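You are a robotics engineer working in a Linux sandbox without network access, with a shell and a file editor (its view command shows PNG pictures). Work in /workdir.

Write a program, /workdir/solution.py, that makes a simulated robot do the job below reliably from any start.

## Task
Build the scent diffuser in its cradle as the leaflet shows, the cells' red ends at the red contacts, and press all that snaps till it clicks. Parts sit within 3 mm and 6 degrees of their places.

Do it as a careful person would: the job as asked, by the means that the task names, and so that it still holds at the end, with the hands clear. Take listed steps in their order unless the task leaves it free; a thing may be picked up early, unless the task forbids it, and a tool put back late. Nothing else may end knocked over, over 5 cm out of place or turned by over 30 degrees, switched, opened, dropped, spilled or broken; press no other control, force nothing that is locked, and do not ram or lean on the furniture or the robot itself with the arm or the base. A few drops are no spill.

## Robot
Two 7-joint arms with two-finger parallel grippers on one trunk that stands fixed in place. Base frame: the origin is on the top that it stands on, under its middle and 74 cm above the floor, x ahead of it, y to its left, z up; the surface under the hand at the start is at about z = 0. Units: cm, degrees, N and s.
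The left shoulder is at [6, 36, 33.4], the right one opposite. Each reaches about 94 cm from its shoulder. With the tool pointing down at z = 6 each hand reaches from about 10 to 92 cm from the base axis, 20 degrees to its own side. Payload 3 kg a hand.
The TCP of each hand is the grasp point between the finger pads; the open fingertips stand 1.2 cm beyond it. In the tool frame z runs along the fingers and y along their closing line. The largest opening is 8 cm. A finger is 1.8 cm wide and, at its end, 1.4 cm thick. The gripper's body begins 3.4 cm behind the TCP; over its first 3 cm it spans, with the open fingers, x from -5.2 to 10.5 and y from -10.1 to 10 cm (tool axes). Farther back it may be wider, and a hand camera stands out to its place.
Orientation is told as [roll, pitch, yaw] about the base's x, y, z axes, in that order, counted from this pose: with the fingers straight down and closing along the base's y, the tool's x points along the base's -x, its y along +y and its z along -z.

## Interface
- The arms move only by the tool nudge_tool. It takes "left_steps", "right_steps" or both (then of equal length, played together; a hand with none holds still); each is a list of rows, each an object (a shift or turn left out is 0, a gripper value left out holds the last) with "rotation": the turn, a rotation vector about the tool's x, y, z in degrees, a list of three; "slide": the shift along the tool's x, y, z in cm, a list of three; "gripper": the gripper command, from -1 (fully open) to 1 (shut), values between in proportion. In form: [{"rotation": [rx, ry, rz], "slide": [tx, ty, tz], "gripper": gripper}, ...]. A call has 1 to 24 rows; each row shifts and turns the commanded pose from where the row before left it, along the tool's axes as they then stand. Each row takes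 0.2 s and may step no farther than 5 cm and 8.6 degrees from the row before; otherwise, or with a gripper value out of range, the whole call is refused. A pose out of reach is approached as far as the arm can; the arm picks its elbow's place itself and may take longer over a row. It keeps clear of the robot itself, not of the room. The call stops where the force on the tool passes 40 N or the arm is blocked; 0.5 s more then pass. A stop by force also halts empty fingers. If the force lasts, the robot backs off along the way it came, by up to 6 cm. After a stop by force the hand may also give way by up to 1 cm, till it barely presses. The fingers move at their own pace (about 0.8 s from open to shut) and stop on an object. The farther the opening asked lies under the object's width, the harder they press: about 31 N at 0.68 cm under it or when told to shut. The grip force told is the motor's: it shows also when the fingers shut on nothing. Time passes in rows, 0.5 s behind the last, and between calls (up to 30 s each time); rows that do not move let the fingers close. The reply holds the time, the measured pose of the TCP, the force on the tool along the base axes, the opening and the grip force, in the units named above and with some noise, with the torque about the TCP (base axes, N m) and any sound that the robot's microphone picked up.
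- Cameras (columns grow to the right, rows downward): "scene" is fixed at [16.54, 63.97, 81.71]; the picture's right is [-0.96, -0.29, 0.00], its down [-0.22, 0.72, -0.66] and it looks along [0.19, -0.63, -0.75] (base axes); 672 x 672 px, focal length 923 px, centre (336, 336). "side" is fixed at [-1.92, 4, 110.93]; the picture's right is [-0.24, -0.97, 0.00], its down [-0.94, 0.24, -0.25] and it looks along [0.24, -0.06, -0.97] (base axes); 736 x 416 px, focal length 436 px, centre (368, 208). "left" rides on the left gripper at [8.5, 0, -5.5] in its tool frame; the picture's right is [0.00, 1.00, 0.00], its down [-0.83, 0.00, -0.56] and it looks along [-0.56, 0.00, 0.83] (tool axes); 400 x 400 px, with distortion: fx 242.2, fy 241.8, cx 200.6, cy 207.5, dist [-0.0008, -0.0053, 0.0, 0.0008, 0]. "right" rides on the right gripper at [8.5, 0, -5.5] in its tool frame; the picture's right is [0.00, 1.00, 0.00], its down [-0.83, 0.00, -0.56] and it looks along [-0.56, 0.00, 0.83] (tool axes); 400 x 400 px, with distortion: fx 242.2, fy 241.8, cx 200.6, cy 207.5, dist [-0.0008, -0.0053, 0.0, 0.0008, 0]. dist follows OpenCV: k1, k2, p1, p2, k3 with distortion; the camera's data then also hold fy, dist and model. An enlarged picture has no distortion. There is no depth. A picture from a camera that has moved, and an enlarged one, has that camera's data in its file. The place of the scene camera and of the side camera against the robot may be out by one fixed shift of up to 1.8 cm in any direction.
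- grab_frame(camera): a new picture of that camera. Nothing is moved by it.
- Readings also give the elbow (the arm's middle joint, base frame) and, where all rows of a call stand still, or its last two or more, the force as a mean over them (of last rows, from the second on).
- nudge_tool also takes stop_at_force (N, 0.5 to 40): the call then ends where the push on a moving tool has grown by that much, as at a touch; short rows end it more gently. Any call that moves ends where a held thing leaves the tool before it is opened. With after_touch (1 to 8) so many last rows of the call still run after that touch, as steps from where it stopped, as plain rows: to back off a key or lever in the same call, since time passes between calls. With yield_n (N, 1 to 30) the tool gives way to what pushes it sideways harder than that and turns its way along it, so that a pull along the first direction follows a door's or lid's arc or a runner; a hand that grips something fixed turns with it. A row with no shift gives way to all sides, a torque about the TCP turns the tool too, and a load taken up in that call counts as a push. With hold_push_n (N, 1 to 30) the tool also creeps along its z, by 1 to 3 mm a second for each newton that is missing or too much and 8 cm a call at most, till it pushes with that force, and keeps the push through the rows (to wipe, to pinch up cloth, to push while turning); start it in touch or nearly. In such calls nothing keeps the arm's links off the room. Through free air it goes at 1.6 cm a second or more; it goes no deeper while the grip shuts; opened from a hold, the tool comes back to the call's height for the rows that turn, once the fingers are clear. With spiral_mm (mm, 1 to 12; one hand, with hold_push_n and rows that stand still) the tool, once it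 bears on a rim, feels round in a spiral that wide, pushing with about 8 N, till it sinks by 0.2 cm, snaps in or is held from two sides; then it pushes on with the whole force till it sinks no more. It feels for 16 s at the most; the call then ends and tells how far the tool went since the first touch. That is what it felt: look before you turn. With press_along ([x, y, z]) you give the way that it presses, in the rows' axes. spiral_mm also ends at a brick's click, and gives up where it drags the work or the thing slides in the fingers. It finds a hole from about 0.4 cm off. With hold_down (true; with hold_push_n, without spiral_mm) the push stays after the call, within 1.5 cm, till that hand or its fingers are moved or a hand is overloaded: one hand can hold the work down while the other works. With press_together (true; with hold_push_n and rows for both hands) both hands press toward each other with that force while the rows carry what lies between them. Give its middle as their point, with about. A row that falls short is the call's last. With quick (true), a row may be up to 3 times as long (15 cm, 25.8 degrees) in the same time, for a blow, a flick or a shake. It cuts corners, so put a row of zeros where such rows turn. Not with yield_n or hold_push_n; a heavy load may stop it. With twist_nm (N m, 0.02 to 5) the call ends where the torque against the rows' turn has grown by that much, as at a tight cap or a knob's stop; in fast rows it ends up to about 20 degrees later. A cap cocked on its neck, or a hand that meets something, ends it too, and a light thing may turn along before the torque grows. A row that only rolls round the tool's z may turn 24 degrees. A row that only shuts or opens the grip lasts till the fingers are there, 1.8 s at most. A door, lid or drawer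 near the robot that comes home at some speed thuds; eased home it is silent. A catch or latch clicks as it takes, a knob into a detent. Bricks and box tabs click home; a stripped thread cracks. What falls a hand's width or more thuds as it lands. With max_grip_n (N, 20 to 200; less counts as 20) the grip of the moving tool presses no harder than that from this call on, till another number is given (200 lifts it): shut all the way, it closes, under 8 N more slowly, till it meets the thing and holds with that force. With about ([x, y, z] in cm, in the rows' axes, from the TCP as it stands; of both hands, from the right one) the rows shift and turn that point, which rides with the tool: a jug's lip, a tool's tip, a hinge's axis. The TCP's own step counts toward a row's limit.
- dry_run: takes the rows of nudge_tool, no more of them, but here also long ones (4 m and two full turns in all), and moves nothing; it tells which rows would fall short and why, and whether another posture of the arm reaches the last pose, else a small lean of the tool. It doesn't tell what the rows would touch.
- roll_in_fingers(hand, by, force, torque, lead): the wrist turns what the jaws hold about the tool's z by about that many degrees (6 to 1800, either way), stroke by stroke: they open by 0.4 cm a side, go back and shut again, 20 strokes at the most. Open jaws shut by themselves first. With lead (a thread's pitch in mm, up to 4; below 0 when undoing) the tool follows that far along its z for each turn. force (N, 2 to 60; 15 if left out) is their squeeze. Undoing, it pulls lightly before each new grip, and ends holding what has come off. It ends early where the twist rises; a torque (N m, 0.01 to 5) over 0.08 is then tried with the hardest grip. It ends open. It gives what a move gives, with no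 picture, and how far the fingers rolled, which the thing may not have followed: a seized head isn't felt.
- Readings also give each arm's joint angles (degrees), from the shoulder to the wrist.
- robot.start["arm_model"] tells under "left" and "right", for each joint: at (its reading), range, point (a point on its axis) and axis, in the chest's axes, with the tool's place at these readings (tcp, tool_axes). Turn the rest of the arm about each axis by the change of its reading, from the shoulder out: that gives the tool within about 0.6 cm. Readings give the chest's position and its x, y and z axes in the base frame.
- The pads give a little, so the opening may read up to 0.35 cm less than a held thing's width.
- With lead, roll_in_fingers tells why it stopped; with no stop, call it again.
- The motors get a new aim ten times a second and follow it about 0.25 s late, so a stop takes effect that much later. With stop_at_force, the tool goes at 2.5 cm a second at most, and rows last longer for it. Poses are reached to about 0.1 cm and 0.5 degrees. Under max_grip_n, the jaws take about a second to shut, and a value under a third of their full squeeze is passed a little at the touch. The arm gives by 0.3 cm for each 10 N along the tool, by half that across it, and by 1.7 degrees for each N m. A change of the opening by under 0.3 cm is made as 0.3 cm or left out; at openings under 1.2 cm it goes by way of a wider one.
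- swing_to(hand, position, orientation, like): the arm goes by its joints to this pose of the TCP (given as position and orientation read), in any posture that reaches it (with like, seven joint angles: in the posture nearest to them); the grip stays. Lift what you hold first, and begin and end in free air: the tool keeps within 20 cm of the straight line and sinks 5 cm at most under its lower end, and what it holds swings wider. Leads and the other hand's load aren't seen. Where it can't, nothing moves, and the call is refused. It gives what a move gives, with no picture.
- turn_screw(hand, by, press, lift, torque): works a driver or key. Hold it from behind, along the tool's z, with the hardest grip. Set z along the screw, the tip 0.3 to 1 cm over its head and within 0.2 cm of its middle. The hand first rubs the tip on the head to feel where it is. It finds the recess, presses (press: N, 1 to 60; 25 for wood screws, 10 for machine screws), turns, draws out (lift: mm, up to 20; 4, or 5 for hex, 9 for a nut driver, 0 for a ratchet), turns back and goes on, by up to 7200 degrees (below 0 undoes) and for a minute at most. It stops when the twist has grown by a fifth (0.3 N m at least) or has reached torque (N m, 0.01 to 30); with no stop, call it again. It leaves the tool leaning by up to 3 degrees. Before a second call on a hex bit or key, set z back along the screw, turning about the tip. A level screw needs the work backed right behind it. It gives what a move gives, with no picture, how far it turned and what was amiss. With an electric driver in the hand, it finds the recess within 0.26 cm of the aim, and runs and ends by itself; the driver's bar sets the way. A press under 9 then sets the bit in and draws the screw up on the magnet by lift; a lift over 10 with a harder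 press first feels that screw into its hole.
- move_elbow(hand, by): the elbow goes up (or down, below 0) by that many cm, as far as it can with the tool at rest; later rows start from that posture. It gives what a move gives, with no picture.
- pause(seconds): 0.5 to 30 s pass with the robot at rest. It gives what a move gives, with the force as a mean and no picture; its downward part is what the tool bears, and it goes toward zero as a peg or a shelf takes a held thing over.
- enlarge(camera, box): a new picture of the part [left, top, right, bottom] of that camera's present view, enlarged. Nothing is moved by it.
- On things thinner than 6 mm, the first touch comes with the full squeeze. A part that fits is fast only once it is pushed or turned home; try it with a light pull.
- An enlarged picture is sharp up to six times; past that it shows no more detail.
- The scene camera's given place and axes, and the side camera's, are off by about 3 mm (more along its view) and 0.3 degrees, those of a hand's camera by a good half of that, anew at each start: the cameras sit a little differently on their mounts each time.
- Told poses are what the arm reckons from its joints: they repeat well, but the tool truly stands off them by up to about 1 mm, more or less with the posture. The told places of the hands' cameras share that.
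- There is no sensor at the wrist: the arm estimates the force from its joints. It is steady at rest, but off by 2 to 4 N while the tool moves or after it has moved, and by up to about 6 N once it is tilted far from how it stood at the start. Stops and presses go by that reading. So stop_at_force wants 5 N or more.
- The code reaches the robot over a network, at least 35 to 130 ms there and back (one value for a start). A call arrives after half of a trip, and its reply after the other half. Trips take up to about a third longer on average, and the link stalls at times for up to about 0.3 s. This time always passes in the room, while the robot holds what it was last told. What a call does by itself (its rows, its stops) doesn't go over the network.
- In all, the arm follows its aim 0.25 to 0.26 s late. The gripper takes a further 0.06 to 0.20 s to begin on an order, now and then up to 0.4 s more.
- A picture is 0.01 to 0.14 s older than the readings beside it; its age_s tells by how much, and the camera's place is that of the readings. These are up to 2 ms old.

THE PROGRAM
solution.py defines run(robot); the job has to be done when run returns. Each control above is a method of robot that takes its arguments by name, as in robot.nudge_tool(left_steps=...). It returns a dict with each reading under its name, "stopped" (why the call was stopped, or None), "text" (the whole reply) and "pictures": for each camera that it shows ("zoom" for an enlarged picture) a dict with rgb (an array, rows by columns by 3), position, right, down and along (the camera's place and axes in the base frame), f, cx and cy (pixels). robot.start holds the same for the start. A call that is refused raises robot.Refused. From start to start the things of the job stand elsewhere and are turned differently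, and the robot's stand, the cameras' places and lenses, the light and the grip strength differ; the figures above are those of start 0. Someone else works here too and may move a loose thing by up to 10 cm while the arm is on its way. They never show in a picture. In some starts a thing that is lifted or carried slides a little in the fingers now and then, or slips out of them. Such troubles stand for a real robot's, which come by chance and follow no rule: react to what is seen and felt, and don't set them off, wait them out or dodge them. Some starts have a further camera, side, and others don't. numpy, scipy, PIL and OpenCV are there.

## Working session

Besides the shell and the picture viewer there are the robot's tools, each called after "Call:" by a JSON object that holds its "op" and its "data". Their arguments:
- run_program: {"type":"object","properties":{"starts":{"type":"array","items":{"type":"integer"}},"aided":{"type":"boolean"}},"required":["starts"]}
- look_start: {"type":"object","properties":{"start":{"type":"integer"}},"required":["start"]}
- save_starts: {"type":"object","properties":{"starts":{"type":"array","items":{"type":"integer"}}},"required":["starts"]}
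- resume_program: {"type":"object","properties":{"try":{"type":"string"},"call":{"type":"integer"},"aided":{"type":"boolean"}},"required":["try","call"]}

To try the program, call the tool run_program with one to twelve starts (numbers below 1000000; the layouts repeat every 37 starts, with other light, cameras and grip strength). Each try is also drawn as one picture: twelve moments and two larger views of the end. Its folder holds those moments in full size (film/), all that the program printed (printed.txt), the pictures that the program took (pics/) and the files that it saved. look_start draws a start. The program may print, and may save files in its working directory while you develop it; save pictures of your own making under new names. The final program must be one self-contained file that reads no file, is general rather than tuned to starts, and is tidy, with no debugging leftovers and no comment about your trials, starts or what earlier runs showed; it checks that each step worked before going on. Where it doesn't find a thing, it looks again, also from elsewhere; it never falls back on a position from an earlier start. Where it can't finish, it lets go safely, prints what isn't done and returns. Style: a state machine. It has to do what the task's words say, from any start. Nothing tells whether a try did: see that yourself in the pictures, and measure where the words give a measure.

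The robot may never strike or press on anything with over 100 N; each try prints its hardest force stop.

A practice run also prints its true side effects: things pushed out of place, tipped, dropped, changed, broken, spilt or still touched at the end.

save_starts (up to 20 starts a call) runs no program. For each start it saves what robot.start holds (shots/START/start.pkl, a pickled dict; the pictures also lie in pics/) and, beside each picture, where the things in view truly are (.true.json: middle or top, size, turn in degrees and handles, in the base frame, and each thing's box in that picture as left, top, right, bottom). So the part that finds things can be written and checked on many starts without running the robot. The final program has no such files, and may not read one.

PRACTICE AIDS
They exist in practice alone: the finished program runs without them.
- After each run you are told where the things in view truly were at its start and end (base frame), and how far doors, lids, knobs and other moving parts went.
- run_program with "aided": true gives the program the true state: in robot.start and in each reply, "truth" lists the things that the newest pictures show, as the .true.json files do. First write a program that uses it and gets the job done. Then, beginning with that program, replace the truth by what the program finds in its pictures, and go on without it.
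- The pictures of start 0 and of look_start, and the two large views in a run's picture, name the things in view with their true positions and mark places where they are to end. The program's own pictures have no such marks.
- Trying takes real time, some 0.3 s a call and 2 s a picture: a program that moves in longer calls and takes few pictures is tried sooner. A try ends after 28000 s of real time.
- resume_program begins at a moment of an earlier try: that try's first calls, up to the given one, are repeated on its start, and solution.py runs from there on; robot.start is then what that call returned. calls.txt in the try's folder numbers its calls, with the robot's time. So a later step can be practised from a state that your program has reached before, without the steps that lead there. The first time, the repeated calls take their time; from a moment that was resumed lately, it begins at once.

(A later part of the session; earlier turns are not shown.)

Call:
{"op": "run_program", "data": {"starts": [2000,2003,2006,2009,2012,2015,2018,2021,2024,2027,2030,2033], "aided": false}}

```text
start 2000: the program ran to its end; ended at 1423 s after 1442 calls; force stops 0; side effects: none; picture: runs/050_start2000/film.png
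truly, at the start (base frame, cm): diffuser chassis middle [32.4, 31.6, 1.6], turned -98.0 degrees; small fan middle [42.1, 5.5, 0.5], turned 0.0 degrees; circuit board middle [41.1, 34.3, 1.4], turned 114.0 degrees; filter pad middle [29.6, -11.4, 0.5], turned 29.0 degrees; scented tube bundle middle [31.4, -25.4, 3.4], turned 108.0 degrees; fan retainer middle [34.9, 0.3, 0.5], turned 117.0 degrees; fan retainer middle [32.3, 10.1, 0.5], turned -18.0 degrees; battery cell middle [42.2, -2.7, 0.7], turned 62.0 degrees; battery cell middle [46.8, 12.6, 0.7], turned -122.0 degrees; diffuser cover middle [14.0, 4.1, 1.7], turned -84.0 degrees; battery hatch middle [3.6, 15.4, 0.8], turned 5.0 degrees; speed knob middle [11.2, -15.2, 0.8], turned 25.0 degrees; green key cap middle [31.1, 3.2, 0.6], turned 3.0 degrees; red key cap middle [19.7, -16.4, 0.6], turned 5.0 degrees; turret cup middle [20.5, -34.4, 1.7], turned -90.0 degrees; clear sleeve middle [42.6, -13.3, 2.8], turned 109.0 degrees
truly, at the end (base frame, cm): diffuser chassis middle [24.5, 4.0, 2.2], turned -90.0 degrees; small fan middle [24.6, -1.4, 2.6], turned 90.0 degrees; circuit board middle [24.6, 4.1, 4.0], turned -90.0 degrees; filter pad middle [24.5, -1.5, 4.9], turned 13.0 degrees; scented tube bundle middle [24.5, -1.6, 8.9], turned 54.0 degrees; battery cell middle [25.6, 9.6, 2.9], turned -90.0 degrees; battery cell middle [23.4, 9.6, 2.9], turned -91.0 degrees; diffuser cover middle [24.5, 4.0, 3.2], turned -90.0 degrees; battery hatch middle [24.6, 9.6, 4.8], turned -90.0 degrees; speed knob middle [25.4, 4.1, 5.3], turned -51.0 degrees; green key cap middle [23.3, 5.2, 5.1], turned 108.0 degrees; red key cap middle [23.3, 3.0, 5.1], turned -28.0 degrees; turret cup middle [24.5, -1.5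, 6.1], turned 126.0 degrees; clear sleeve middle [24.5, -1.5, 9.7], turned 5.0 degrees; vent cap middle [24.6, -1.4, 13.5], turned -18.0 degrees; wedge cap middle [28.4, 73.2, 1.0], turned -70.0 degrees
Pressed hard, but not heard to click: vent cap
The diffuser is built.

start 2003: the program ran to its end; ended at 1563 s after 1613 calls; force stops 0; side effects: none; picture: runs/050_start2003/film.png
truly, at the start (base frame, cm): diffuser chassis middle [29.9, -11.2, 1.6], turned -90.0 degrees; small fan middle [39.1, 4.3, 0.5], turned 174.0 degrees; circuit board middle [39.9, -10.7, 1.4], turned -95.0 degrees; filter pad middle [28.7, -55.0, 0.5], turned 47.0 degrees; scented tube bundle middle [39.7, -69.8, 3.4], turned 110.0 degrees; fan retainer middle [57.3, -7.9, 0.5], turned -89.0 degrees; fan retainer middle [37.2, -25.4, 0.5], turned 41.0 degrees; battery cell middle [44.0, -18.3, 0.7], turned 65.0 degrees; battery cell middle [43.9, -36.2, 0.7], turned -100.0 degrees; diffuser cover middle [22.9, -68.6, 1.7], turned -166.0 degrees; battery hatch middle [12.4, -19.8, 0.8], turned 135.0 degrees; speed knob middle [36.6, -16.8, 0.8], turned -24.0 degrees; green key cap middle [37.0, -43.2, 0.6], turned 32.0 degrees; red key cap middle [44.6, -41.4, 0.6], turned -82.0 degrees; turret cup middle [15.8, -53.8, 1.7], turned 76.0 degrees; clear sleeve middle [42.7, -58.0, 2.8], turned -90.0 degrees
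truly, at the end (base frame, cm): diffuser chassis middle [29.6, -36.0, 2.2], turned -90.0 degrees; small fan middle [29.6, -41.5, 2.6], turned 90.0 degrees; circuit board middle [29.6, -36.0, 4.0], turned -91.0 degrees; filter pad middle [29.6, -41.6, 4.9], turned -156.0 degrees; scented tube bundle middle [29.7, -41.6, 8.9], turned 126.0 degrees; fan retainer middle [31.2, -43.1, 3.6], turned 136.0 degrees; battery cell middle [28.5, -30.4, 2.9], turned -89.0 degrees; battery cell middle [30.7, -30.4, 3.0], turned -90.0 degrees; diffuser cover middle [29.6, -36.0, 3.2], turned -90.0 degrees; battery hatch middle [29.6, -30.4, 4.8], turned 90.0 degrees; speed knob middle [30.4, -36.0, 5.3], turned 125.0 degrees; green key cap middle [28.3, -34.9, 5.1], turned -29.0 degrees; red key cap middle [28.3, -37.1, 5.1], turned -113.0 degrees; turret cup middle [29.6, -41.5, 6.1], turned 126.0 degrees; clear sleeve middle [29.6, -41.5, 9.7], turned -151.0 degrees; vent cap middle [29.6, -41.5, 13.5], turned -162.0 degrees
cover, approach: the cover is not where it was
The diffuser is built.

start 2006: the program ran to its end; ended at 1432 s after 1482 calls; force stops 0; side effects: none; picture: runs/050_start2006/film.png
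truly, at the start (base frame, cm): diffuser chassis middle [11.6, 19.5, 1.6], turned -5.0 degrees; small fan middle [56.3, 42.7, 0.5], turned 67.0 degrees; circuit board middle [18.5, 45.0, 1.4], turned -131.0 degrees; filter pad middle [17.5, 3.1, 0.5], turned -121.0 degrees; scented tube bundle middle [39.7, -20.4, 3.4], turned 89.0 degrees; fan retainer middle [29.7, 36.8, 0.5], turned 110.0 degrees; fan retainer middle [38.1, 55.7, 0.5], turned -4.0 degrees; battery cell middle [35.0, 26.1, 0.7], turned -66.0 degrees; battery cell middle [29.4, 33.0, 0.7], turned -173.0 degrees; diffuser cover middle [20.3, -10.6, 1.7], turned 154.0 degrees; battery hatch middle [43.0, 36.6, 0.8], turned 136.0 degrees; speed knob middle [41.6, 26.0, 0.8], turned 135.0 degrees; green key cap middle [24.3, 6.3, 0.6], turned 129.0 degrees; red key cap middle [41.1, 4.7, 0.6], turned 85.0 degrees; turret cup middle [42.5, 12.5, 1.7], turned 141.0 degrees; clear sleeve middle [49.1, -6.3, 2.8], turned -39.0 degrees
truly, at the end (base frame, cm): diffuser chassis middle [29.5, 14.0, 2.2], turned -90.0 degrees; small fan middle [29.5, 8.5, 2.6], turned 0.0 degrees; circuit board middle [29.5, 14.0, 4.0], turned -90.0 degrees; scented tube bundle middle [29.6, 8.5, 8.9], turned 126.0 degrees; fan retainer middle [27.9, 10.1, 3.6], turned 140.0 degrees; fan retainer middle [31.1, 6.9, 3.6], turned 116.0 degrees; battery cell middle [30.6, 19.6, 2.9], turned -90.0 degrees; battery cell middle [28.4, 19.6, 2.9], turned -90.0 degrees; diffuser cover middle [29.5, 14.0, 3.2], turned -90.0 degrees; battery hatch middle [29.5, 19.6, 4.8], turned -90.0 degrees; speed knob middle [30.3, 14.0, 5.3], turned 107.0 degrees; green key cap middle [28.2, 15.1, 5.1], turned -125.0 degrees; red key cap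 middle [28.2, 12.9, 5.1], turned 43.0 degrees; turret cup middle [29.5, 8.5, 6.1], turned 52.0 degrees; clear sleeve middle [29.5, 8.5, 9.7], turned 59.0 degrees; vent cap middle [29.5, 8.5, 13.5], turned -90.0 degrees
cell, approach: the cell is not where it was
battery hatch, align: the part has slid in the fingers
The diffuser is built.

start 2009: the program ran to its end; ended at 1252 s after 1334 calls; force stops 0; side effects: none; picture: runs/050_start2009/film.png
truly, at the start (base frame, cm): diffuser chassis middle [25.3, 27.8, 1.6], turned -162.0 degrees; small fan middle [17.8, -4.3, 0.5], turned -31.0 degrees; circuit board middle [46.7, 25.8, 1.4], turned -91.0 degrees; filter pad middle [38.6, 5.3, 0.5], turned 161.0 degrees; scented tube bundle middle [41.0, -29.0, 3.4], turned 106.0 degrees; fan retainer middle [35.2, 10.5, 0.5], turned 45.0 degrees; fan retainer middle [37.3, 20.8, 0.5], turned -125.0 degrees; battery cell middle [40.4, -6.2, 0.7], turned -36.0 degrees; battery cell middle [45.9, -0.6, 0.7], turned -32.0 degrees; diffuser cover middle [12.8, -21.2, 1.7], turned -25.0 degrees; battery hatch middle [51.9, 18.5, 0.8], turned -56.0 degrees; speed knob middle [37.2, 14.8, 0.8], turned 128.0 degrees; green key cap middle [39.6, -1.2, 0.6], turned 166.0 degrees; red key cap middle [23.6, -4.7, 0.6], turned -47.0 degrees; turret cup middle [29.5, -31.7, 1.7], turned 165.0 degrees; clear sleeve middle [47.4, -18.2, 2.8], turned -2.0 degrees
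truly, at the end (base frame, cm): diffuser chassis middle [29.5, -6.0, 2.2], turned -90.0 degrees; small fan middle [29.5, -11.5, 2.6], turned 90.0 degrees; circuit board middle [29.6, -6.0, 4.0], turned -90.0 degrees; filter pad middle [29.5, -11.4, 4.9], turned -101.0 degrees; scented tube bundle middle [29.4, -11.5, 8.9], turned -18.0 degrees; battery cell middle [28.4, -0.4, 2.9], turned -90.0 degrees; battery cell middle [30.6, -0.4, 2.9], turned -90.0 degrees; diffuser cover middle [29.5, -6.0, 3.2], turned -90.0 degrees; battery hatch middle [29.5, -0.4, 4.8], turned -90.0 degrees; speed knob middle [30.4, -6.0, 5.3], turned 114.0 degrees; green key cap middle [28.2, -4.9, 5.1], turned -119.0 degrees; red key cap middle [28.3, -7.1, 5.1], turned -152.0 degrees; turret cup middle [29.5, -11.5, 6.1], turned 126.0 degrees; clear sleeve middle [29.5, -11.5, 9.7], turned -105.0 degrees; vent cap middle [29.5, -11.5, 13.5], turned 53.0 degrees
turret cup, approach: the turret cup is not where it was
The diffuser is built.

start 2012: the program ran to its end; ended at 1744 s after 1742 calls; force stops 0; side effects: none; picture: runs/050_start2012/film.png
truly, at the start (base frame, cm): diffuser chassis middle [18.6, 20.3, 1.6], turned -75.0 degrees; small fan middle [43.6, -20.5, 0.5], turned 100.0 degrees; circuit board middle [50.4, -1.0, 1.4], turned 29.0 degrees; filter pad middle [58.0, -38.4, 0.5], turned -151.0 degrees; scented tube bundle middle [40.0, -38.6, 3.4], turned 90.0 degrees; fan retainer middle [44.8, 1.2, 0.5], turned 61.0 degrees; fan retainer middle [35.9, 29.2, 0.5], turned -88.0 degrees; battery cell middle [39.8, 1.7, 0.7], turned -74.0 degrees; battery cell middle [49.1, 15.7, 0.7], turned -177.0 degrees; diffuser cover middle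 [32.5, -28.5, 1.7], turned -95.0 degrees; battery hatch middle [36.8, 15.6, 0.8], turned 6.0 degrees; speed knob middle [30.3, 17.5, 0.8], turned 104.0 degrees; green key cap middle [38.9, -32.7, 0.6], turned -141.0 degrees; red key cap middle [22.7, -0.6, 0.6], turned -171.0 degrees; turret cup middle [19.7, -30.7, 1.7], turned -172.0 degrees; clear sleeve middle [51.5, -29.3, 2.8], turned 166.0 degrees
truly, at the end (base frame, cm): diffuser chassis middle [29.5, -6.0, 2.2], turned -90.0 degrees; small fan middle [29.5, -11.5, 2.6], turned 90.0 degrees; circuit board middle [29.5, -6.0, 4.0], turned -90.0 degrees; filter pad middle [58.0, -38.4, 0.5], turned -151.0 degrees; scented tube bundle middle [40.0, -38.6, 3.4], turned 91.0 degrees; battery cell middle [30.6, -0.4, 3.0], turned -90.0 degrees; battery cell middle [28.4, -0.4, 2.9], turned -89.0 degrees; diffuser cover middle [29.5, -6.0, 3.2], turned -90.0 degrees; battery hatch middle [29.5, -0.4, 4.8], turned -90.0 degrees; speed knob middle [33.7, 12.7, 0.9], turned 119.0 degrees; green key cap middle [28.2, -4.9, 5.1], turned -155.0 degrees; red key cap middle [28.2, -7.1, 5.1], turned 105.0 degrees; turret cup middle [19.7, -30.7, 1.7], turned -172.0 degrees; clear sleeve middle [51.5, -29.3, 2.8], turned 166.0 degrees; vent cap middle [28.9, -47.1, 1.0], turned -67.0 degrees
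chassis, carry: the hand was stopped on its way
red key cap, grasp: the fingers didn't get the part
speed knob, carry: the hand was stopped on its way
speed knob, approach: the speed knob is not where it was
speed knob, approach: the speed knob is not where it was
speed knob, approach: the speed knob is not where it was
speed knob, approach: the speed knob is not where it was
speed knob, approach: the speed knob is not where it was
speed knob, approach: the speed knob is not where it was
speed knob, approach: the speed knob is not where it was
speed knob, approach: the speed knob is not where it was
speed knob, approach: the speed knob is not where it was
speed knob, approach: the speed knob is not where it was
speed knob, approach: the speed knob is not where it was
speed knob, plan: this step has taken too many tries
Not done: speed knob, filter pad, turret cup, tube bundle, clear sleeve, vent cap

start 2015: the program ran to its end; ended at 1392 s after 1487 calls; force stops 0; side effects: none; picture: runs/050_start2015/film.png
truly, at the start (base frame, cm): diffuser chassis middle [14.8, 20.0, 1.6], turned 175.0 degrees; small fan middle [32.6, 12.8, 0.5], turned 3.0 degrees; circuit board middle [41.3, 9.0, 1.4], turned 179.0 degrees; filter pad middle [44.4, -30.7, 0.5], turned 175.0 degrees; scented tube bundle middle [50.8, -38.8, 3.4], turned 91.0 degrees; fan retainer middle [56.4, 27.5, 0.5], turned 49.0 degrees; fan retainer middle [38.6, 2.2, 0.5], turned -28.0 degrees; battery cell middle [44.8, 16.5, 0.7], turned -6.0 degrees; battery cell middle [54.8, 12.7, 0.7], turned -86.0 degrees; diffuser cover middle [21.4, -26.8, 1.7], turned -50.0 degrees; battery hatch middle [46.4, 26.0, 0.8], turned 125.0 degrees; speed knob middle [38.2, -6.4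, 0.8], turned -84.0 degrees; green key cap middle [25.7, 10.4, 0.6], turned -169.0 degrees; red key cap middle [42.0, -6.1, 0.6], turned 55.0 degrees; turret cup middle [36.3, -29.2, 1.7], turned -46.0 degrees; clear sleeve middle [40.9, -16.2, 2.8], turned -27.0 degrees
truly, at the end (base frame, cm): diffuser chassis middle [29.5, -6.0, 2.2], turned -90.0 degrees; small fan middle [29.5, -11.6, 2.6], turned 0.0 degrees; circuit board middle [29.5, -6.1, 4.0], turned -89.0 degrees; filter pad middle [29.5, -11.5, 4.9], turned 4.0 degrees; scented tube bundle middle [29.6, -11.5, 8.9], turned -162.0 degrees; fan retainer middle [31.1, -13.1, 3.6], turned -57.0 degrees; battery cell middle [30.6, -0.4, 2.9], turned -90.0 degrees; battery cell middle [28.4, -0.5, 2.9], turned -90.0 degrees; diffuser cover middle [29.5, -6.1, 3.2], turned -90.0 degrees; battery hatch middle [29.5, -0.5, 4.8], turned 90.0 degrees; speed knob middle [30.3, -6.1, 5.3], turned 140.0 degrees; green key cap middle [28.2, -5.0, 5.1], turned 161.0 degrees; red key cap middle [28.3, -7.2, 5.1], turned 86.0 degrees; turret cup middle [29.5, -11.6, 6.1], turned 54.0 degrees; clear sleeve middle [29.5, -11.6, 9.7], turned 80.0 degrees; vent cap middle [29.5, -11.6, 13.5], turned -162.0 degrees
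The diffuser is built.

start 2018: the program ran to its end; ended at 1869 s after 1629 calls; force stops 2, the hardest at 56 N; side effects: none; picture: runs/050_start2018/film.png
truly, at the start (base frame, cm): diffuser chassis middle [25.8, -19.2, 1.6], turned 172.0 degrees; small fan middle [19.4, -35.8, 0.5], turned 75.0 degrees; circuit board middle [29.9, -5.6, 1.4], turned 74.0 degrees; filter pad middle [28.8, -72.5, 0.5], turned 53.0 degrees; scented tube bundle middle [39.9, -68.6, 3.4], turned 111.0 degrees; fan retainer middle [44.6, -11.7, 0.5], turned -161.0 degrees; fan retainer middle [17.1, -11.1, 0.5], turned -17.0 degrees; battery cell middle [43.8, -21.4, 0.9], turned 20.0 degrees; battery cell middle [49.0, -22.1, 1.0], turned -100.0 degrees; diffuser cover middle [18.2, -60.7, 1.7], turned 93.0 degrees; battery hatch middle [53.0, -7.6, 0.8], turned 44.0 degrees; speed knob middle [48.4, -14.0, 0.8], turned 55.0 degrees; green key cap middle [46.5, -8.4, 0.6], turned -39.0 degrees; red key cap middle [39.4, -26.2, 0.6], turned -76.0 degrees; turret cup middle [37.9, -57.6, 1.7], turned 128.0 degrees; clear sleeve middle [50.2, -76.2, 2.8], turned -169.0 degrees
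truly, at the end (base frame, cm): diffuser chassis middle [29.6, -36.0, 2.2], turned -90.0 degrees; small fan middle [29.5, -41.5, 2.6], turned 90.0 degrees; circuit board middle [29.6, -36.1, 4.0], turned -88.0 degrees; filter pad middle [28.8, -72.5, 0.5], turned 53.0 degrees; scented tube bundle middle [39.9, -68.6, 3.4], turned 111.0 degrees; fan retainer middle [31.2, -43.1, 3.6], turned 79.0 degrees; fan retainer middle [28.0, -39.9, 3.6], turned -16.0 degrees; battery cell middle [30.7, -30.4, 2.9], turned -89.0 degrees; battery cell middle [28.5, -30.4, 2.9], turned -90.0 degrees; diffuser cover middle [29.6, -36.0, 3.2], turned -90.0 degrees; battery hatch middle [29.6, -30.4, 4.8], turned 90.0 degrees; speed knob middle [48.4, -14.0, 0.8], turned 55.0 degrees; green key cap middle [29.4, -36.0, 5.0], turned -163.0 degrees; red key cap middle [28.3, -37.2, 5.1], turned -116.0 degrees; turret cup middle [37.9, -57.6, 1.7], turned 128.0 degrees; clear sleeve middle [50.2, -76.2, 2.8], turned -169.0 degrees
fan, approach: no way to the place
chassis, carry: the hand was stopped on its way
chassis, carry: the hand was stopped on its way
fan, carry: the hand was stopped on its way
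green key cap, carry: the hand was stopped on its way
green key cap, plan: no way to take the part
green key cap, grasp: the fingers didn't get the part
green key cap, plan: no way to take the part
green key cap, plan: no way to take the part
green key cap, plan: no way to take the part
green key cap, plan: no way to take the part
green key cap, plan: no way to take the part
green key cap, insert: the part doesn't go in
green key cap, insert: the part doesn't go in
green key cap, insert: the part doesn't go in
green key cap, insert: the part doesn't go in
green key cap, insert: the part doesn't go in
Not done: green key cap, speed knob, filter pad, turret cup, tube bundle, clear sleeve, vent cap

start 2021: the program ran to its end; ended at 1740 s after 1754 calls; force stops 0; side effects: none; picture: runs/050_start2021/film.png
truly, at the start (base frame, cm): diffuser chassis middle [23.7, 28.0, 1.6], turned 86.0 degrees; small fan middle [38.7, 12.3, 0.5], turned 143.0 degrees; circuit board middle [41.1, 24.7, 1.4], turned -120.0 degrees; filter pad middle [50.0, -16.3, 0.5], turned 148.0 degrees; scented tube bundle middle [36.8, -25.8, 3.4], turned 100.0 degrees; fan retainer middle [37.6, 7.1, 0.5], turned -92.0 degrees; fan retainer middle [15.7, 12.2, 0.5], turned 14.0 degrees; battery cell middle [33.8, 27.5, 0.7], turned -42.0 degrees; battery cell middle [49.0, 19.2, 1.0], turned -170.0 degrees; diffuser cover middle [18.9, -15.0, 1.7], turned -24.0 degrees; battery hatch middle [52.2, 34.3, 0.8], turned 27.0 degrees; speed knob middle [54.5, 10.6, 0.8], turned -165.0 degrees; green key cap middle [20.4, 4.0, 0.6], turned 33.0 degrees; red key cap middle [55.5, 6.6, 0.6], turned -78.0 degrees; turret cup middle [34.3, -16.7, 1.7], turned 110.0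 degrees; clear sleeve middle [29.2, -43.9, 2.8], turned 169.0 degrees
truly, at the end (base frame, cm): diffuser chassis middle [29.5, 4.0, 2.2], turned -90.0 degrees; small fan middle [29.6, -1.4, 2.6], turned 180.0 degrees; circuit board middle [29.6, 4.0, 4.0], turned -90.0 degrees; filter pad middle [29.6, -1.5, 4.9], turned -109.0 degrees; scented tube bundle middle [29.5, -1.5, 8.9], turned 53.0 degrees; battery cell middle [30.7, 9.6, 2.9], turned -90.0 degrees; battery cell middle [28.4, 9.6, 2.9], turned -90.0 degrees; diffuser cover middle [29.5, 4.0, 3.2], turned -90.0 degrees; battery hatch middle [29.6, 9.6, 4.8], turned 90.0 degrees; speed knob middle [30.4, 4.0, 5.3], turned 14.0 degrees; green key cap middle [28.3, 5.1, 5.1], turned -43.0 degrees; red key cap middle [28.3, 2.9, 5.1], turned 177.0 degrees; turret cup middle [29.5, -1.5, 6.1], turned 53.0 degrees; clear sleeve middle [29.5, -1.5, 9.7], turned -72.0 degrees; vent cap middle [29.5, -1.5, 13.5], turned -162.0 degrees; wedge cap middle [33.5, 66.6, 1.0], turned -125.0 degrees
chassis, carry: it found no way there; nothing moved
cell, carry: the part is gone from the fingers
filter pad, carry: the hand was stopped on its way
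clear sleeve, set_down: the hand was stopped on its way
clear sleeve, set_down: the hand was stopped on its way
The diffuser is built.

start 2024: the program ran to its end; ended at 2178 s after 2058 calls; force stops 0; side effects: none; picture: runs/050_start2024/film.png
truly, at the start (base frame, cm): diffuser chassis middle [17.7, -18.0, 1.6], turned -33.0 degrees; small fan middle [49.8, -48.3, 0.5], turned -134.0 degrees; circuit board middle [46.0, -7.4, 1.4], turned -144.0 degrees; filter pad middle [31.4, -54.1, 0.5], turned 22.0 degrees; scented tube bundle middle [50.2, -63.6, 3.4], turned 84.0 degrees; fan retainer middle [36.4, -16.7, 0.5], turned -152.0 degrees; fan retainer middle [42.8, -35.3, 0.5], turned -72.0 degrees; battery cell middle [33.9, -10.7, 0.7], turned 111.0 degrees; battery cell middle [55.8, -7.6, 0.7], turned 88.0 degrees; diffuser cover middle [16.8, -57.5, 1.7], turned -57.0 degrees; battery hatch middle [25.9, -4.8, 0.8], turned 126.0 degrees; speed knob middle [20.1, -28.8, 0.8], turned -53.0 degrees; green key cap middle [47.1, -68.5, 0.6], turned 132.0 degrees; red key cap middle [51.5, -54.5, 0.6], turned -130.0 degrees; turret cup middle [42.6, -75.9, 1.7], turned -20.0 degrees; clear sleeve middle [40.4, -29.6, 2.8], turned -83.0 degrees
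truly, at the end (base frame, cm): diffuser chassis middle [29.6, -35.9, 2.2], turned -90.0 degrees; small fan middle [29.6, -41.4, 2.6], turned 90.0 degrees; circuit board middle [29.6, -35.9, 4.0], turned -90.0 degrees; filter pad middle [29.6, -41.4, 4.9], turned 141.0 degrees; scented tube bundle middle [29.5, -41.4, 8.9], turned 54.0 degrees; fan retainer middle [31.2, -43.0, 3.6], turned 117.0 degrees; fan retainer middle [28.0, -39.8, 3.6], turned -27.0 degrees; battery cell middle [30.7, -30.3, 2.9], turned -90.0 degrees; battery cell middle [28.5, -30.3, 2.9], turned -90.0 degrees; diffuser cover middle [29.6, -35.9, 3.2], turned -90.0 degrees; battery hatch middle [29.6, -30.3, 4.8], turned 90.0 degrees; speed knob middle [30.4, -35.9, 5.3], turned 7.0 degrees; green key cap middle [28.3, -34.8, 5.1], turned -141.0 degrees; red key cap middle [28.3, -37.0, 5.1], turned 49.0 degrees; turret cup middle [29.6, -41.4, 6.1], turned -90.0 degrees; clear sleeve middle [29.6, -41.4, 9.7], turned -89.0 degrees
green key cap, grasp: the fingers didn't get round the part
speed knob, approach: no way to the place
filter pad, set_down: the hand was stopped on its way
clear sleeve, set_down: the hand was stopped on its way
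vent cap, approach: the vent cap is not where it was
vent cap, carry: the hand was stopped on its way
The diffuser is built.

start 2027: the program ran to its end; ended at 1636 s after 1652 calls; force stops 0; side effects: none; picture: runs/050_start2027/film.png
truly, at the start (base frame, cm): diffuser chassis middle [30.6, 37.8, 1.6], turned -99.0 degrees; small fan middle [43.4, 2.1, 0.5], turned -9.0 degrees; circuit board middle [15.1, 24.6, 1.4], turned -72.0 degrees; filter pad middle [15.9, 14.8, 0.5], turned 4.0 degrees; scented tube bundle middle [40.6, -20.9, 3.4], turned 114.0 degrees; fan retainer middle [21.0, 12.8, 0.5], turned 168.0 degrees; fan retainer middle [23.7, 43.4, 0.5], turned 17.0 degrees; battery cell middle [38.6, 9.0, 0.7], turned 122.0 degrees; battery cell middle [41.8, 17.4, 0.7], turned 86.0 degrees; diffuser cover middle [22.4, -13.0, 1.7], turned 3.0 degrees; battery hatch middle [40.3, 57.7, 0.8], turned -66.0 degrees; speed knob middle [44.7, 34.0, 0.8], turned -161.0 degrees; green key cap middle [45.4, 11.0, 0.6], turned 46.0 degrees; red key cap middle [38.6, 23.0, 0.6], turned 130.0 degrees; turret cup middle [17.4, -3.0, 1.7], turned -68.0 degrees; clear sleeve middle [55.4, -19.4, 2.8], turned -137.0 degrees
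truly, at the end (base frame, cm): diffuser chassis middle [29.5, 14.1, 2.2], turned -90.0 degrees; small fan middle [29.5, 8.6, 2.6], turned 0.0 degrees; circuit board middle [29.5, 14.0, 4.0], turned -90.0 degrees; filter pad middle [29.6, 8.5, 4.9], turned 159.0 degrees; scented tube bundle middle [29.6, 8.6, 8.9], turned -162.0 degrees; battery cell middle [30.6, 19.7, 2.9], turned -89.0 degrees; battery cell middle [28.4, 19.6, 2.9], turned -90.0 degrees; diffuser cover middle [29.5, 14.0, 3.2], turned -90.0 degrees; battery hatch middle [29.5, 19.6, 4.8], turned 90.0 degrees; speed knob middle [30.3, 14.0, 5.3], turned -86.0 degrees; green key cap middle [28.2, 15.1, 5.1], turned 47.0 degrees; red key cap middle [28.2, 12.9, 5.1], turned 24.0 degrees; turret cup middle [29.6, 8.5, 6.1], turned -163.0 degrees; clear sleeve middle [29.6, 8.5, 9.7], turned -101.0 degrees; vent cap middle [29.6, 8.5, 13.5], turned 54.0 degrees; wedge cap middle [33.3, 70.0, 1.0], turned -30.0 degrees
cover, approach: the cover is not where it was
The diffuser is built.

start 2030: the program ran to its end; ended at 1439 s after 1477 calls; force stops 1, the hardest at 52 N; side effects: none; picture: runs/050_start2030/film.png
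truly, at the start (base frame, cm): diffuser chassis middle [28.4, 30.7, 1.6], turned -165.0 degrees; small fan middle [63.6, 36.1, 0.5], turned -93.0 degrees; circuit board middle [40.4, 46.6, 1.4], turned -41.0 degrees; filter pad middle [13.6, 8.1, 0.5], turned 104.0 degrees; scented tube bundle middle [41.4, -19.2, 3.4], turned 67.0 degrees; fan retainer middle [24.7, 40.0, 0.5], turned -17.0 degrees; fan retainer middle [57.0, 39.4, 0.5], turned -18.0 degrees; battery cell middle [40.4, 30.1, 0.7], turned -102.0 degrees; battery cell middle [50.0, 33.8, 0.7], turned -1.0 degrees; diffuser cover middle [14.9, -16.9, 1.7], turned 180.0 degrees; battery hatch middle [50.9, 38.8, 0.8], turned -93.0 degrees; speed knob middle [39.6, 14.0, 0.8], turned -133.0 degrees; green key cap middle [25.4, 1.5, 0.6], turned -73.0 degrees; red key cap middle [50.6, -10.2, 0.6], turned 54.0 degrees; turret cup middle [47.1, 20.3, 1.7], turned -39.0 degrees; clear sleeve middle [53.2, -25.0, 2.8], turned 149.0 degrees
truly, at the end (base frame, cm): diffuser chassis middle [29.5, 14.1, 2.2], turned -90.0 degrees; small fan middle [29.5, 8.5, 2.6], turned -90.0 degrees; circuit board middle [29.5, 14.1, 4.0], turned -91.0 degrees; filter pad middle [29.6, 8.6, 4.9], turned 49.0 degrees; scented tube bundle middle [29.5, 8.6, 8.9], turned 126.0 degrees; fan retainer middle [31.1, 7.0, 3.6], turned -168.0 degrees; battery cell middle [30.6, 19.7, 2.9], turned -90.0 degrees; battery cell middle [28.4, 19.7, 2.9], turned -90.0 degrees; diffuser cover middle [29.5, 14.1, 3.2], turned -90.0 degrees; battery hatch middle [29.5, 19.7, 4.8], turned -90.0 degrees; speed knob middle [30.3, 14.1, 5.3], turned -117.0 degrees; turret cup middle [29.5, 8.6, 6.1], turned -90.0 degrees; clear sleeve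 middle [29.5, 8.6, 9.7], turned -104.0 degrees; vent cap middle [29.5, 8.6, 13.5], turned -18.0 degrees; wedge cap middle [33.3, 70.0, 1.0], turned -30.0 degrees; wedge cap middle [33.4, 76.6, 1.0], turned -125.0 degrees
The diffuser is built.

start 2033: the program ran to its end; ended at 1520 s after 1573 calls; force stops 0; side effects: none; picture: runs/050_start2033/film.png
truly, at the start (base frame, cm): diffuser chassis middle [24.4, 31.3, 1.6], turned -72.0 degrees; small fan middle [44.2, 29.2, 0.5], turned 19.0 degrees; circuit board middle [51.4, 25.8, 1.4], turned 85.0 degrees; filter pad middle [22.5, 8.9, 0.5], turned 157.0 degrees; scented tube bundle middle [44.3, -30.1, 3.4], turned 84.0 degrees; fan retainer middle [45.8, -6.8, 0.5], turned -171.0 degrees; fan retainer middle [36.4, 31.8, 0.5], turned 43.0 degrees; battery cell middle [33.7, 25.7, 0.7], turned 38.0 degrees; battery cell middle [45.7, 9.8, 0.7], turned -84.0 degrees; diffuser cover middle [21.1, -20.2, 1.7], turned 112.0 degrees; battery hatch middle [53.5, 39.8, 0.8], turned -16.0 degrees; speed knob middle [43.7, 1.7, 0.8], turned 4.0 degrees; green key cap middle [37.8, -4.9, 0.6], turned 97.0 degrees; red key cap middle [39.5, 1.6, 0.6], turned 26.0 degrees; turret cup middle [35.6, -11.6, 1.7], turned 156.0 degrees; clear sleeve middle [21.5, -3.2, 2.8], turned -22.0 degrees
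truly, at the end (base frame, cm): diffuser chassis middle [29.5, 3.9, 2.2], turned -90.0 degrees; small fan middle [29.5, -1.6, 2.6], turned 180.0 degrees; circuit board middle [29.5, 3.9, 4.0], turned -90.0 degrees; filter pad middle [29.5, -1.6, 4.9], turned 53.0 degrees; scented tube bundle middle [29.5, -1.7, 8.9], turned 125.0 degrees; fan retainer middle [31.1, -3.2, 3.6], turned -110.0 degrees; fan retainer middle [27.9, 0.0, 3.6], turned 133.0 degrees; battery cell middle [28.4, 9.5, 2.9], turned -90.0 degrees; battery cell middle [30.6, 9.5, 2.9], turned -90.0 degrees; diffuser cover middle [29.5, 3.9, 3.2], turned -90.0 degrees; battery hatch middle [29.5, 9.5, 4.8], turned -90.0 degrees; speed knob middle [30.3, 3.9, 5.3], turned -132.0 degrees; green key cap middle [28.2, 5.0, 5.1], turned 68.0 degrees; red key cap middle [28.2, 2.8, 5.1], turned 86.0 degrees; turret cup middle [29.5, -1.6, 6.1], turned -162.0 degrees; clear sleeve middle [29.5, -1.6, 9.7], turned 31.0 degrees
fan retainer, grasp: the fingers didn't get the part
clear sleeve, approach: no way to the place
clear sleeve, approach: no way to the place
The diffuser is built.
```

```bash
cd /workdir && cp solution.py tmp/solution_final_050.py && ls runs/050_start2018 runs/050_start2018/film && ls runs/050_start2018/pics | wc -l && head -5 runs/050_start2018/calls.txt | cut -c1-400
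```

```text
runs/050_start2018:
calls.txt
film
film.png
pics
printed.txt
solution.py

runs/050_start2018/film:
00_0s.png
01_76s.png
02_108s.png
03_175s.png
04_275s.png
05_450s.png
06_623s.png
07_902s.png
08_1053s.png
09_1306s.png
10_1574s.png
11_1869s.png
1440
1 0.1 s enlarge
2 0.2 s enlarge
3 1.2 s nudge_tool
4 3.0 s nudge_tool
5 3.1 s enlarge
```

View /workdir/runs/050_start2018/film.png

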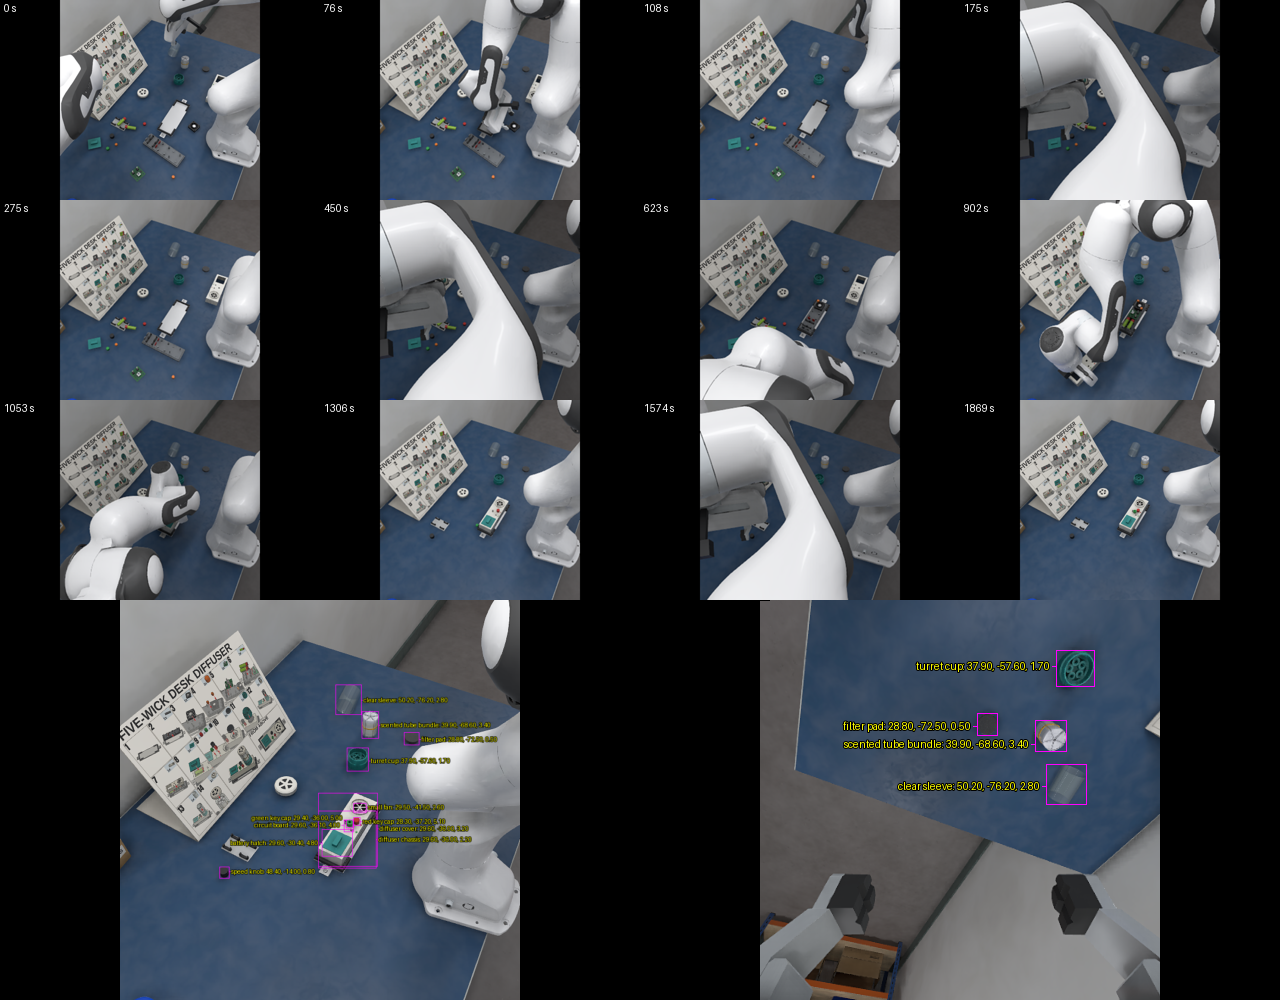

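```bash
cd /workdir && cat dev/hooks.py && cat dev/dig.py && cat runs/050_start2018/printed.txt | tail -5 && awk '{print $4}' runs/050_start2018/calls.txt | sort | uniq -c && ls runs/050_start2018/pics | tail -12 && cat runs/050_start2018/pics/$(ls runs/050_start2018/pics | grep json | tail -1)
```

```text
# development instrumentation, appended to the sources
import time,pickle,sys,os
np.set_printoptions(precision=2,suppress=True,linewidth=220)
LOG=open('log.txt','w',buffering=1); G={'n':0,'shot':0,'t':0,'quiet':0}
def log(*a): print(*a,file=LOG)
def draw(pic,bodies,blockers):
    im=np.clip(pic.rgb[:,:,::-1]*1.3,0,255).astype(np.uint8).copy()
    for sh,po in bodies:
        u=pic.project(visible_edges(sh,po,pic.eye,blockers)[0])[0]
        for q in u[pic.shows(u)]: cv2.circle(im,(int(q[0]*16),int(q[1]*16)),12,(0,255,255),-1,cv2.LINE_AA,4)
    return im
def pack(p): return dict(rgb=cv2.imencode('.png',p.rgb)[1],f=p.f,cx=p.centre[0]+.5,cy=p.centre[1]+.5,pose=p.pose,tool=p.hand[1],side='',opening=2*abs(p.hand[0].boxes[0][:,1]).min())
TN={'diffuser chassis':'chassis','small fan':'fan','battery cell':'cell','diffuser cover':'cover','scented tube bundle':'tube bundle'}
SEEN={}
def tr(t): return f"{np.array(t['centre'])} y{t.get('yaw')} t{t.get('tilt')}"
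def watch(r,call):
    b=G.get('b'); T=r.get('truth')
    if not T or not b: return
    h=b.hand; names={}
    for t in T: names.setdefault(TN.get(t['name'],t['name']),[]).append(t)
    G['truth']=names; mine=None
    if h and h.side+'_position' in r: h.read(r)
    if h and b.todo and b.held is not None and b.step.kind.name in names:
        mine=min(names[b.step.kind.name],key=lambda t:np.linalg.norm(t['centre']-h.pose[:3,3]))
        loc=carry(inverse(h.pose),mine['centre'])
        if call=='nudge_tool':
            if G.get('loc') is not None and np.linalg.norm(loc-G['loc'])>.24: log(f"     ~ slid #{G['n']} t{G['t']:.1f} (held {G['t']-G['t0']:.1f}s) {G['state']} {G['loc']} -> {loc} {tr(mine)} w{h.opening} tcp{h.pose[:3,3]}"); G['loc']=loc
            if G.get('loc') is None: G['loc']=loc; G['t0']=G['t']
    elif b.held is None: G['loc']=None
    for n,ts in names.items():
        if n in('stock box','wedge cap','parts tray') or n not in [s.kind.name for s in LEAFLET]+['diffuser cradle','cradle','cell rack','leaflet']: continue
        old=SEEN.setdefault(n,[])
        for t in ts:
            if 'centre' not in t: continue
            c=np.array(t['centre']); full=len(old)>=(2 if n in('cell','fan retainer') else 1)
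            d=[np.linalg.norm(c-o['centre']) for o in old]
            if not full and min(d,default=9)>1: old.append(t); continue
            k=int(np.argmin(d))
            if t is mine: k=int(np.argmin([np.linalg.norm(h.pose[:3,3]-o['centre'])-99*o.get('mine',0) for o in old])); old[k]=dict(t,mine=1)
            elif old[k].get('mine'): old[k]=t
            elif d[k]>.45: log(f"     ~ moved #{G['n']} {G['state']} {n} {tr(old[k])} -> {tr(t)}"); old[k]=t
def told(b,name,at):
    ts=G.get('truth',{}).get(name)
    if not ts: return ''
    t=min(ts,key=lambda t:np.linalg.norm(t['centre']-at))
    return f"{carry(inverse(b.bench.work),t['centre'])} y{wrapped(t['yaw']-heading(b.bench.work[:3,0])):.0f} t{t['tilt']}"
def dump(b):
    B=b.bench; L=lambda ts:[(t.kind.name,t.pose) for t in ts]; R=B.room
    pickle.dump(dict(todo=len(b.todo),trials=B.sleeve_trials,work=B.work,loose=L(B.loose),fixtures=L(B.fixtures),built=L(B.built),room=(R.grid.pose,R.grid.cell,R.grid.size,R.bare,R.points.astype(np.float32)),hand=b.hand and b.hand.side,
        hands=[{k:v for k,v in vars(h).items() if k not in('robot','reply')} for h in b.hands],start={k:START[k] for k in('chest position','arm_model')}),open(f"state_{G['n']}.pkl",'wb'))
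def restore(robot,path):
    D=min((pickle.load(open('/workdir/'+p.replace('/workdir/',''),'rb')) for p in path.split(',')),key=lambda D:sum(np.linalg.norm(h['pose'][:3,3]-robot.start[h['side']+'_position']) for h in D['hands'])); K={k.name:k for k in globals().values() if isinstance(k,Kind)}; L=lambda ts:[Thing(K[n],p) for n,p in ts]
    r=Rec(robot); r.start=dict(robot.pause(seconds=.5),**D['start'],pictures={h['side']:h['lens'] for h in D['hands']}); START.update(D['start']); b=Builder(r); B=b.bench
    for h,d in zip(b.hands,D['hands']): vars(h).update(d); h.read(r.start); b.hand=h if h.side==D['hand'] else b.hand
    b.todo=b.todo[17-D['todo']:]; B.work,B.loose,B.fixtures,B.built=D['work'],L(D['loose']),L(D['fixtures']),L(D['built'])
    B.sleeve_trials=D.get('trials',[]); R=B.room=Room.__new__(Room); R.grid=Grid.__new__(Grid); R.grid.pose,R.grid.cell,R.grid.size,R.bare,R.points=D['room']; R.open=R.bare; B.first_room=R
    return b
START={}
class Rec:
    def __init__(s,robot): s._r=robot; s.start=robot.start; s.Refused=robot.Refused
    def __getattr__(s,k):
        f=getattr(s._r,k)
        def g(**a):
            G['n']+=1; r=f(**a); G['t']=r.get('time_s',G['t'])
            extra={k:v for k,v in r.items() if not(k.startswith(('left_','right_','chest','left ','right ')) or k in('text','pictures','truth','time_s','stopped','stops so far','hardest press of base, trunk or arm so far','taken','elbow','head pan, tilt') or 'times; it has' in k or k.startswith('stopped in'))}
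            if k=='dry_run':
                if 'fall short' in r['text']: log('     dry',len(list(a.values())[0]),r['text'].split('short: ')[1].split('; no clear')[0][:120])
            elif r['stopped'] or extra or 'hold_push_n' in a:
                b=G.get('b'); h=b and b.hand; ex=''
                if h and k=='nudge_tool':
                    h.read(r); ex=f"F{np.array(r[h.side+'_wrist_force'])} w{h.opening}"
                    if b.seat is not None and b.held is not None and G['state']=='insert': ex+=f" off{(h.pose@b.held)[:3,3]-b.seat[:3,3]}"
                    elif G['state']=='press': ex+=f" z{h.pose[2,3]-b.seat[2,3]:.2f}"
                st=(r['stopped'] or '').split(';')[0].replace('the force on the tool changed by as much as was asked','touch').replace('stopped in ','')
                log('     #',G['n'],'push %g'%a['hold_push_n'] if 'hold_push_n' in a else '',st[:120],str(extra)[:200] if extra else '',ex)
            if G.get('trace') and G['b'].hand and k in('nudge_tool','move_elbow','swing_to'): s_=G['b'].hand.side; log('       >',G['n'],k[:5],sys._getframe(3).f_code.co_name,np.array(r[s_+'_position']),np.array(r[s_+'_orientation']).round().astype(int),np.array(r[s_+'_joint angles']).round().astype(int))
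            watch(r,k)
            return r
        return g
_fit=fit_shape
def fit_shape(shape,pose,cov,pictures,blockers=()):
    F=_fit(shape,pose,cov,pictures,blockers)
    F.args=(shape,pose,cov,pictures,blockers)
    fr=sys._getframe(1)
    if fr.f_code.co_name!='<genexpr>' and fr.f_code.co_name not in('fit_propped','fit_perched'): report(F,fr.f_code.co_name)
    return F
_best=best_fit
def best_fit(fits,lead=0.0):
    fits=list(fits); F=_best(fits,lead); who=sys._getframe(1).f_code.co_name
    if who not in('fit_resting','<genexpr>'): report(F,who,f" #{[f is F for f in fits].index(True)} of {np.array([f.support for f in fits])}" if F is not fits[0] or F.support<.45 else '')
    return F
def report(F,who,more=''):
    shape,pose,cov,pictures,blockers=F.args
    if G['state'] not in('survey','search'):
        G['shot']+=1; b=G['b']; tag=f"{G['shot']:03d}_{b.step.kind.name.split()[-1] if b.todo else 'end'}_{G['state']}_{who.split('_')[-1].strip('<>')}"
        d=step_between(pose,F.pose)
        if 'held' in who: d=(d.reshape(2,3)@b.hand.pose[:3,:3]).ravel()
        log(f"    {tag} s{F.support:.2f} n{F.count} p{len(pictures)} d{d}{more}")
        if pictures:
            ims=[draw(p,[(shape,F.pose)],blockers) for p in pictures]; c=min(3,len(ims)); ims+=[0*ims[0]]*(-len(ims)%c)
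            cv2.imwrite(f'f{tag}.jpg',np.vstack([np.hstack(ims[i:i+c]) for i in range(0,len(ims),c)]))
            pickle.dump((pose,cov,F.pose,F.support,[pack(p) for p in pictures],[(getattr(sh,'name',None),po) for sh,po in blockers],[(t.kind.name,t.pose) for t in b.bench.built]),open(f'f{tag}.pkl','wb'))
_perched=fit_perched
def fit_perched(kind,poses,pictures,blockers):
    t0=time.process_time(); F=_perched(kind,poses,pictures,blockers); b=G['b']; report(F,'perched',f' of {len(poses)} in {time.process_time()-t0:.0f}s')
    mid=carry(F.pose,(0,0,kind.height/2)); ts=SEEN.get(kind.name,[]); now=G.get('truth',{}).get(kind.name)
    log(f"  PERCH {kind.name.split()[-1]} s{F.support:.2f} at {mid} y{heading(F.pose[:3,0]):.0f} t{angle_between(F.pose[:3,2],UP):.0f} true",[tr(t) for t in now or ts],'' if now else 'unseen')
    pickle.dump(dict(kind=kind.name,poses=poses,pics=[pack(p) for p in pictures],others=[(t.kind.name,t.pose) for t in b.bench.placed()+b.bench.fixtures+b.bench.loose if t.kind is not kind or t not in b.bench.loose],truth=now or ts,seat=b.seat,lost=G.get('lost')),open(f"perch_{G['n']}.pkl",'wb'))
    return F
_perches=perches
def perches(lost,things): G['lost']=lost.pose; return _perches(lost,things)
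_find=Finder.find
def find(self,kinds,*more):
    t0=time.process_time(); found=_find(self,kinds,*more); k=len([f for f in os.listdir('.') if f.startswith('survey')])
    if k<12: pickle.dump([[pack(p) for p in self.pictures[i:i+4]] for i in range(0,len(self.pictures),4)],open('survey.pkl' if not k else f'survey{k}.pkl','wb'))
    pickle.dump([(t.kind.name,t.pose) for t in found],open(f'found{k}.pkl','wb'))
    log(f'  found {len(found)}/{len(kinds)} in {time.process_time()-t0:.0f}s',' '.join(f"{t.kind.name.split()[-1]}({t.pose[0,3]:.0f},{t.pose[1,3]:.0f}){t.rating:.2f}" for t in found))
    return found
Finder.find=find
def run(robot):
    START.update(robot.start); b=G['b']=restore(robot,RESUME) if RESUME else Builder(Rec(robot)); state=b.plan if RESUME else b.prepare; t0=time.time(); last=None
    if 'patch' in globals(): state=patch(b) or state
    while state:
        G['state']=state.__name__
        if b.todo and b.todo[0] is not last: last=b.todo[0]; log(f'== step {17-len(b.todo)} {last.kind.name} call {G["n"]} t {G["t"]:.0f} real {time.time()-t0:.0f}')
        try:
            name=state.__name__; kn=b.step.kind.name
            if name=='plan': dump(b)
            state=state()
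            if name in('check','set_down'): log('    TRUE',kn,told(b,kn,b.hand.pose[:3,3]),'clicked' if b.hand.clicked else '')
            if name=='plan' and state==b.approach: p=b.pickup; T=p.tool(); log(f'  plan {b.step.kind.name.split()[-1]} {p.hand.side} cost {p.cost:.1f} at {T[:3,3]} yaw {tool_yaw(T):.0f} lean {angle_between(T[:3,2],-UP):.0f} final {p.grip.final}{" EARLY"*bool(b.early)} call {G["n"]}')
            if name=='try_on': log('    TRIAL',np.round(b.bench.sleeve_trials,3).tolist(),told(b,'clear sleeve',b.hand.pose[:3,3]))
            if name=='carry': d=b.destination; log(f'  carry cost {d.cost:.1f}','seat' if d.seat else f'stage {d.pose[:3,3]}',b.hand.reply[b.hand.side+'_joint angles'])
        except Exception as m:
            if not isinstance(m,(Mishap,robot.Refused)): import traceback; log('  !! CRASH',traceback.format_exc())
            log(f'  !! {G["state"]}: {m} call {G["n"]} t {G["t"]:.0f}',b.hand and (b.hand.pose[:3,3],b.hand.opening,b.hand.reply[b.hand.side+'_joint angles'])); 
            state=b.after(m)
    log(f'END todo {len(b.todo)} call {G["n"]} t {G["t"]:.0f} real {time.time()-t0:.0f}')
    import resource; log('cpu',time.process_time(),'MB',resource.getrusage(0).ru_maxrss//1024)
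import sys,re,glob
def dig(d,width=190):
    L=open(d+'/log.txt').read().split('\n'); step=''; out=[]; last=None; n=0
    for i,l in enumerate(L):
        if l.startswith('=='): step=' '.join(l.split()[2:-6])
        keep=l.lstrip().startswith(('!!','~','END','cpu'))
        if l.lstrip().startswith('!!'):
            l=re.sub(r'\(array\((\[.*?\])\), (\S+), (\[.*\])\)',lambda m:re.sub(r'\s+','',m[1])+' w'+m[2],l)
            prev=L[i-1].strip()
            if prev.startswith('dry'): l+=' | '+re.sub(r'.*\(row \d+: the arm would ','',prev)[:60]
            elif re.match(r'\d\d\d_',prev): l+=' | '+prev[:26]+' '+' '.join(prev.split()[1:3])
        if l.lstrip().startswith('~') and (('cell' in step and (' insert ' in l or ' press ' in l)) or ('set_down' in l and ' w7.' in l) or ('pad' in step and ' insert ' in l)) or l.startswith('cpu'): keep=False
        if 'stock box' in l or 'wedge cap' in l: keep=False
        if ('passed' in l and 'force' in l) or 'blocked' in l: keep=True
        if 'EARLY' in l or 'found 1/1' in l or 'found 0/1' in l or 'PERCH' in l or 'TRIAL' in l or 'leant' in l: keep=True
        if 'TRUE' in l and 'clicked' not in l and step.split()[-1] not in('chassis','fan','board','pad','bundle') and 'check' in L[i-1]: keep=True; l+=' NOCLICK'
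        if 'TRUE clear' in l and 'check' in L[i-1]: keep=True
        if keep:
            key=re.sub(r'[-\d.]+','',l)[:40]
            if key==last: n+=1
            else: n=0
            last=key
            if n<2: out.append((step.split()[0]+step.split()[-1][:4]+' '+re.sub(r'\s+',' ',l.strip()))[:width])
            elif n==2: out.append('   ...')
    print('#####',d); print('\n'.join(out if len(out)<26 else out[:20]+['  ......']+out[-5:]))
for a in sys.argv[1:]:
    for d in sorted(glob.glob(f'/workdir/runs/{a}*')): dig(d)
green key cap, insert: the part doesn't go in
green key cap, insert: the part doesn't go in
green key cap, insert: the part doesn't go in
green key cap, insert: the part doesn't go in
Not done: green key cap, speed knob, filter pad, turret cup, tube bundle, clear sleeve, vent cap
     59 dry_run
    716 enlarge
     54 move_elbow
    736 nudge_tool
     28 pause
     36 swing_to
969_zoom.json
969_zoom.png
970_zoom.json
970_zoom.png
990_zoom.json
990_zoom.png
991_zoom.json
991_zoom.png
992_zoom.json
992_zoom.png
993_zoom.json
993_zoom.png
{"position": [47.27, -1.39, 11.14], "right": [0.7306, 0.6828, 0.0064], "down": [0.5606, -0.6052, 0.5654], "along": [0.3898, -0.4094, -0.8249], "f": 1239.2, "cx": -11.8, "cy": -64.0, "age_s": 0.108}
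```

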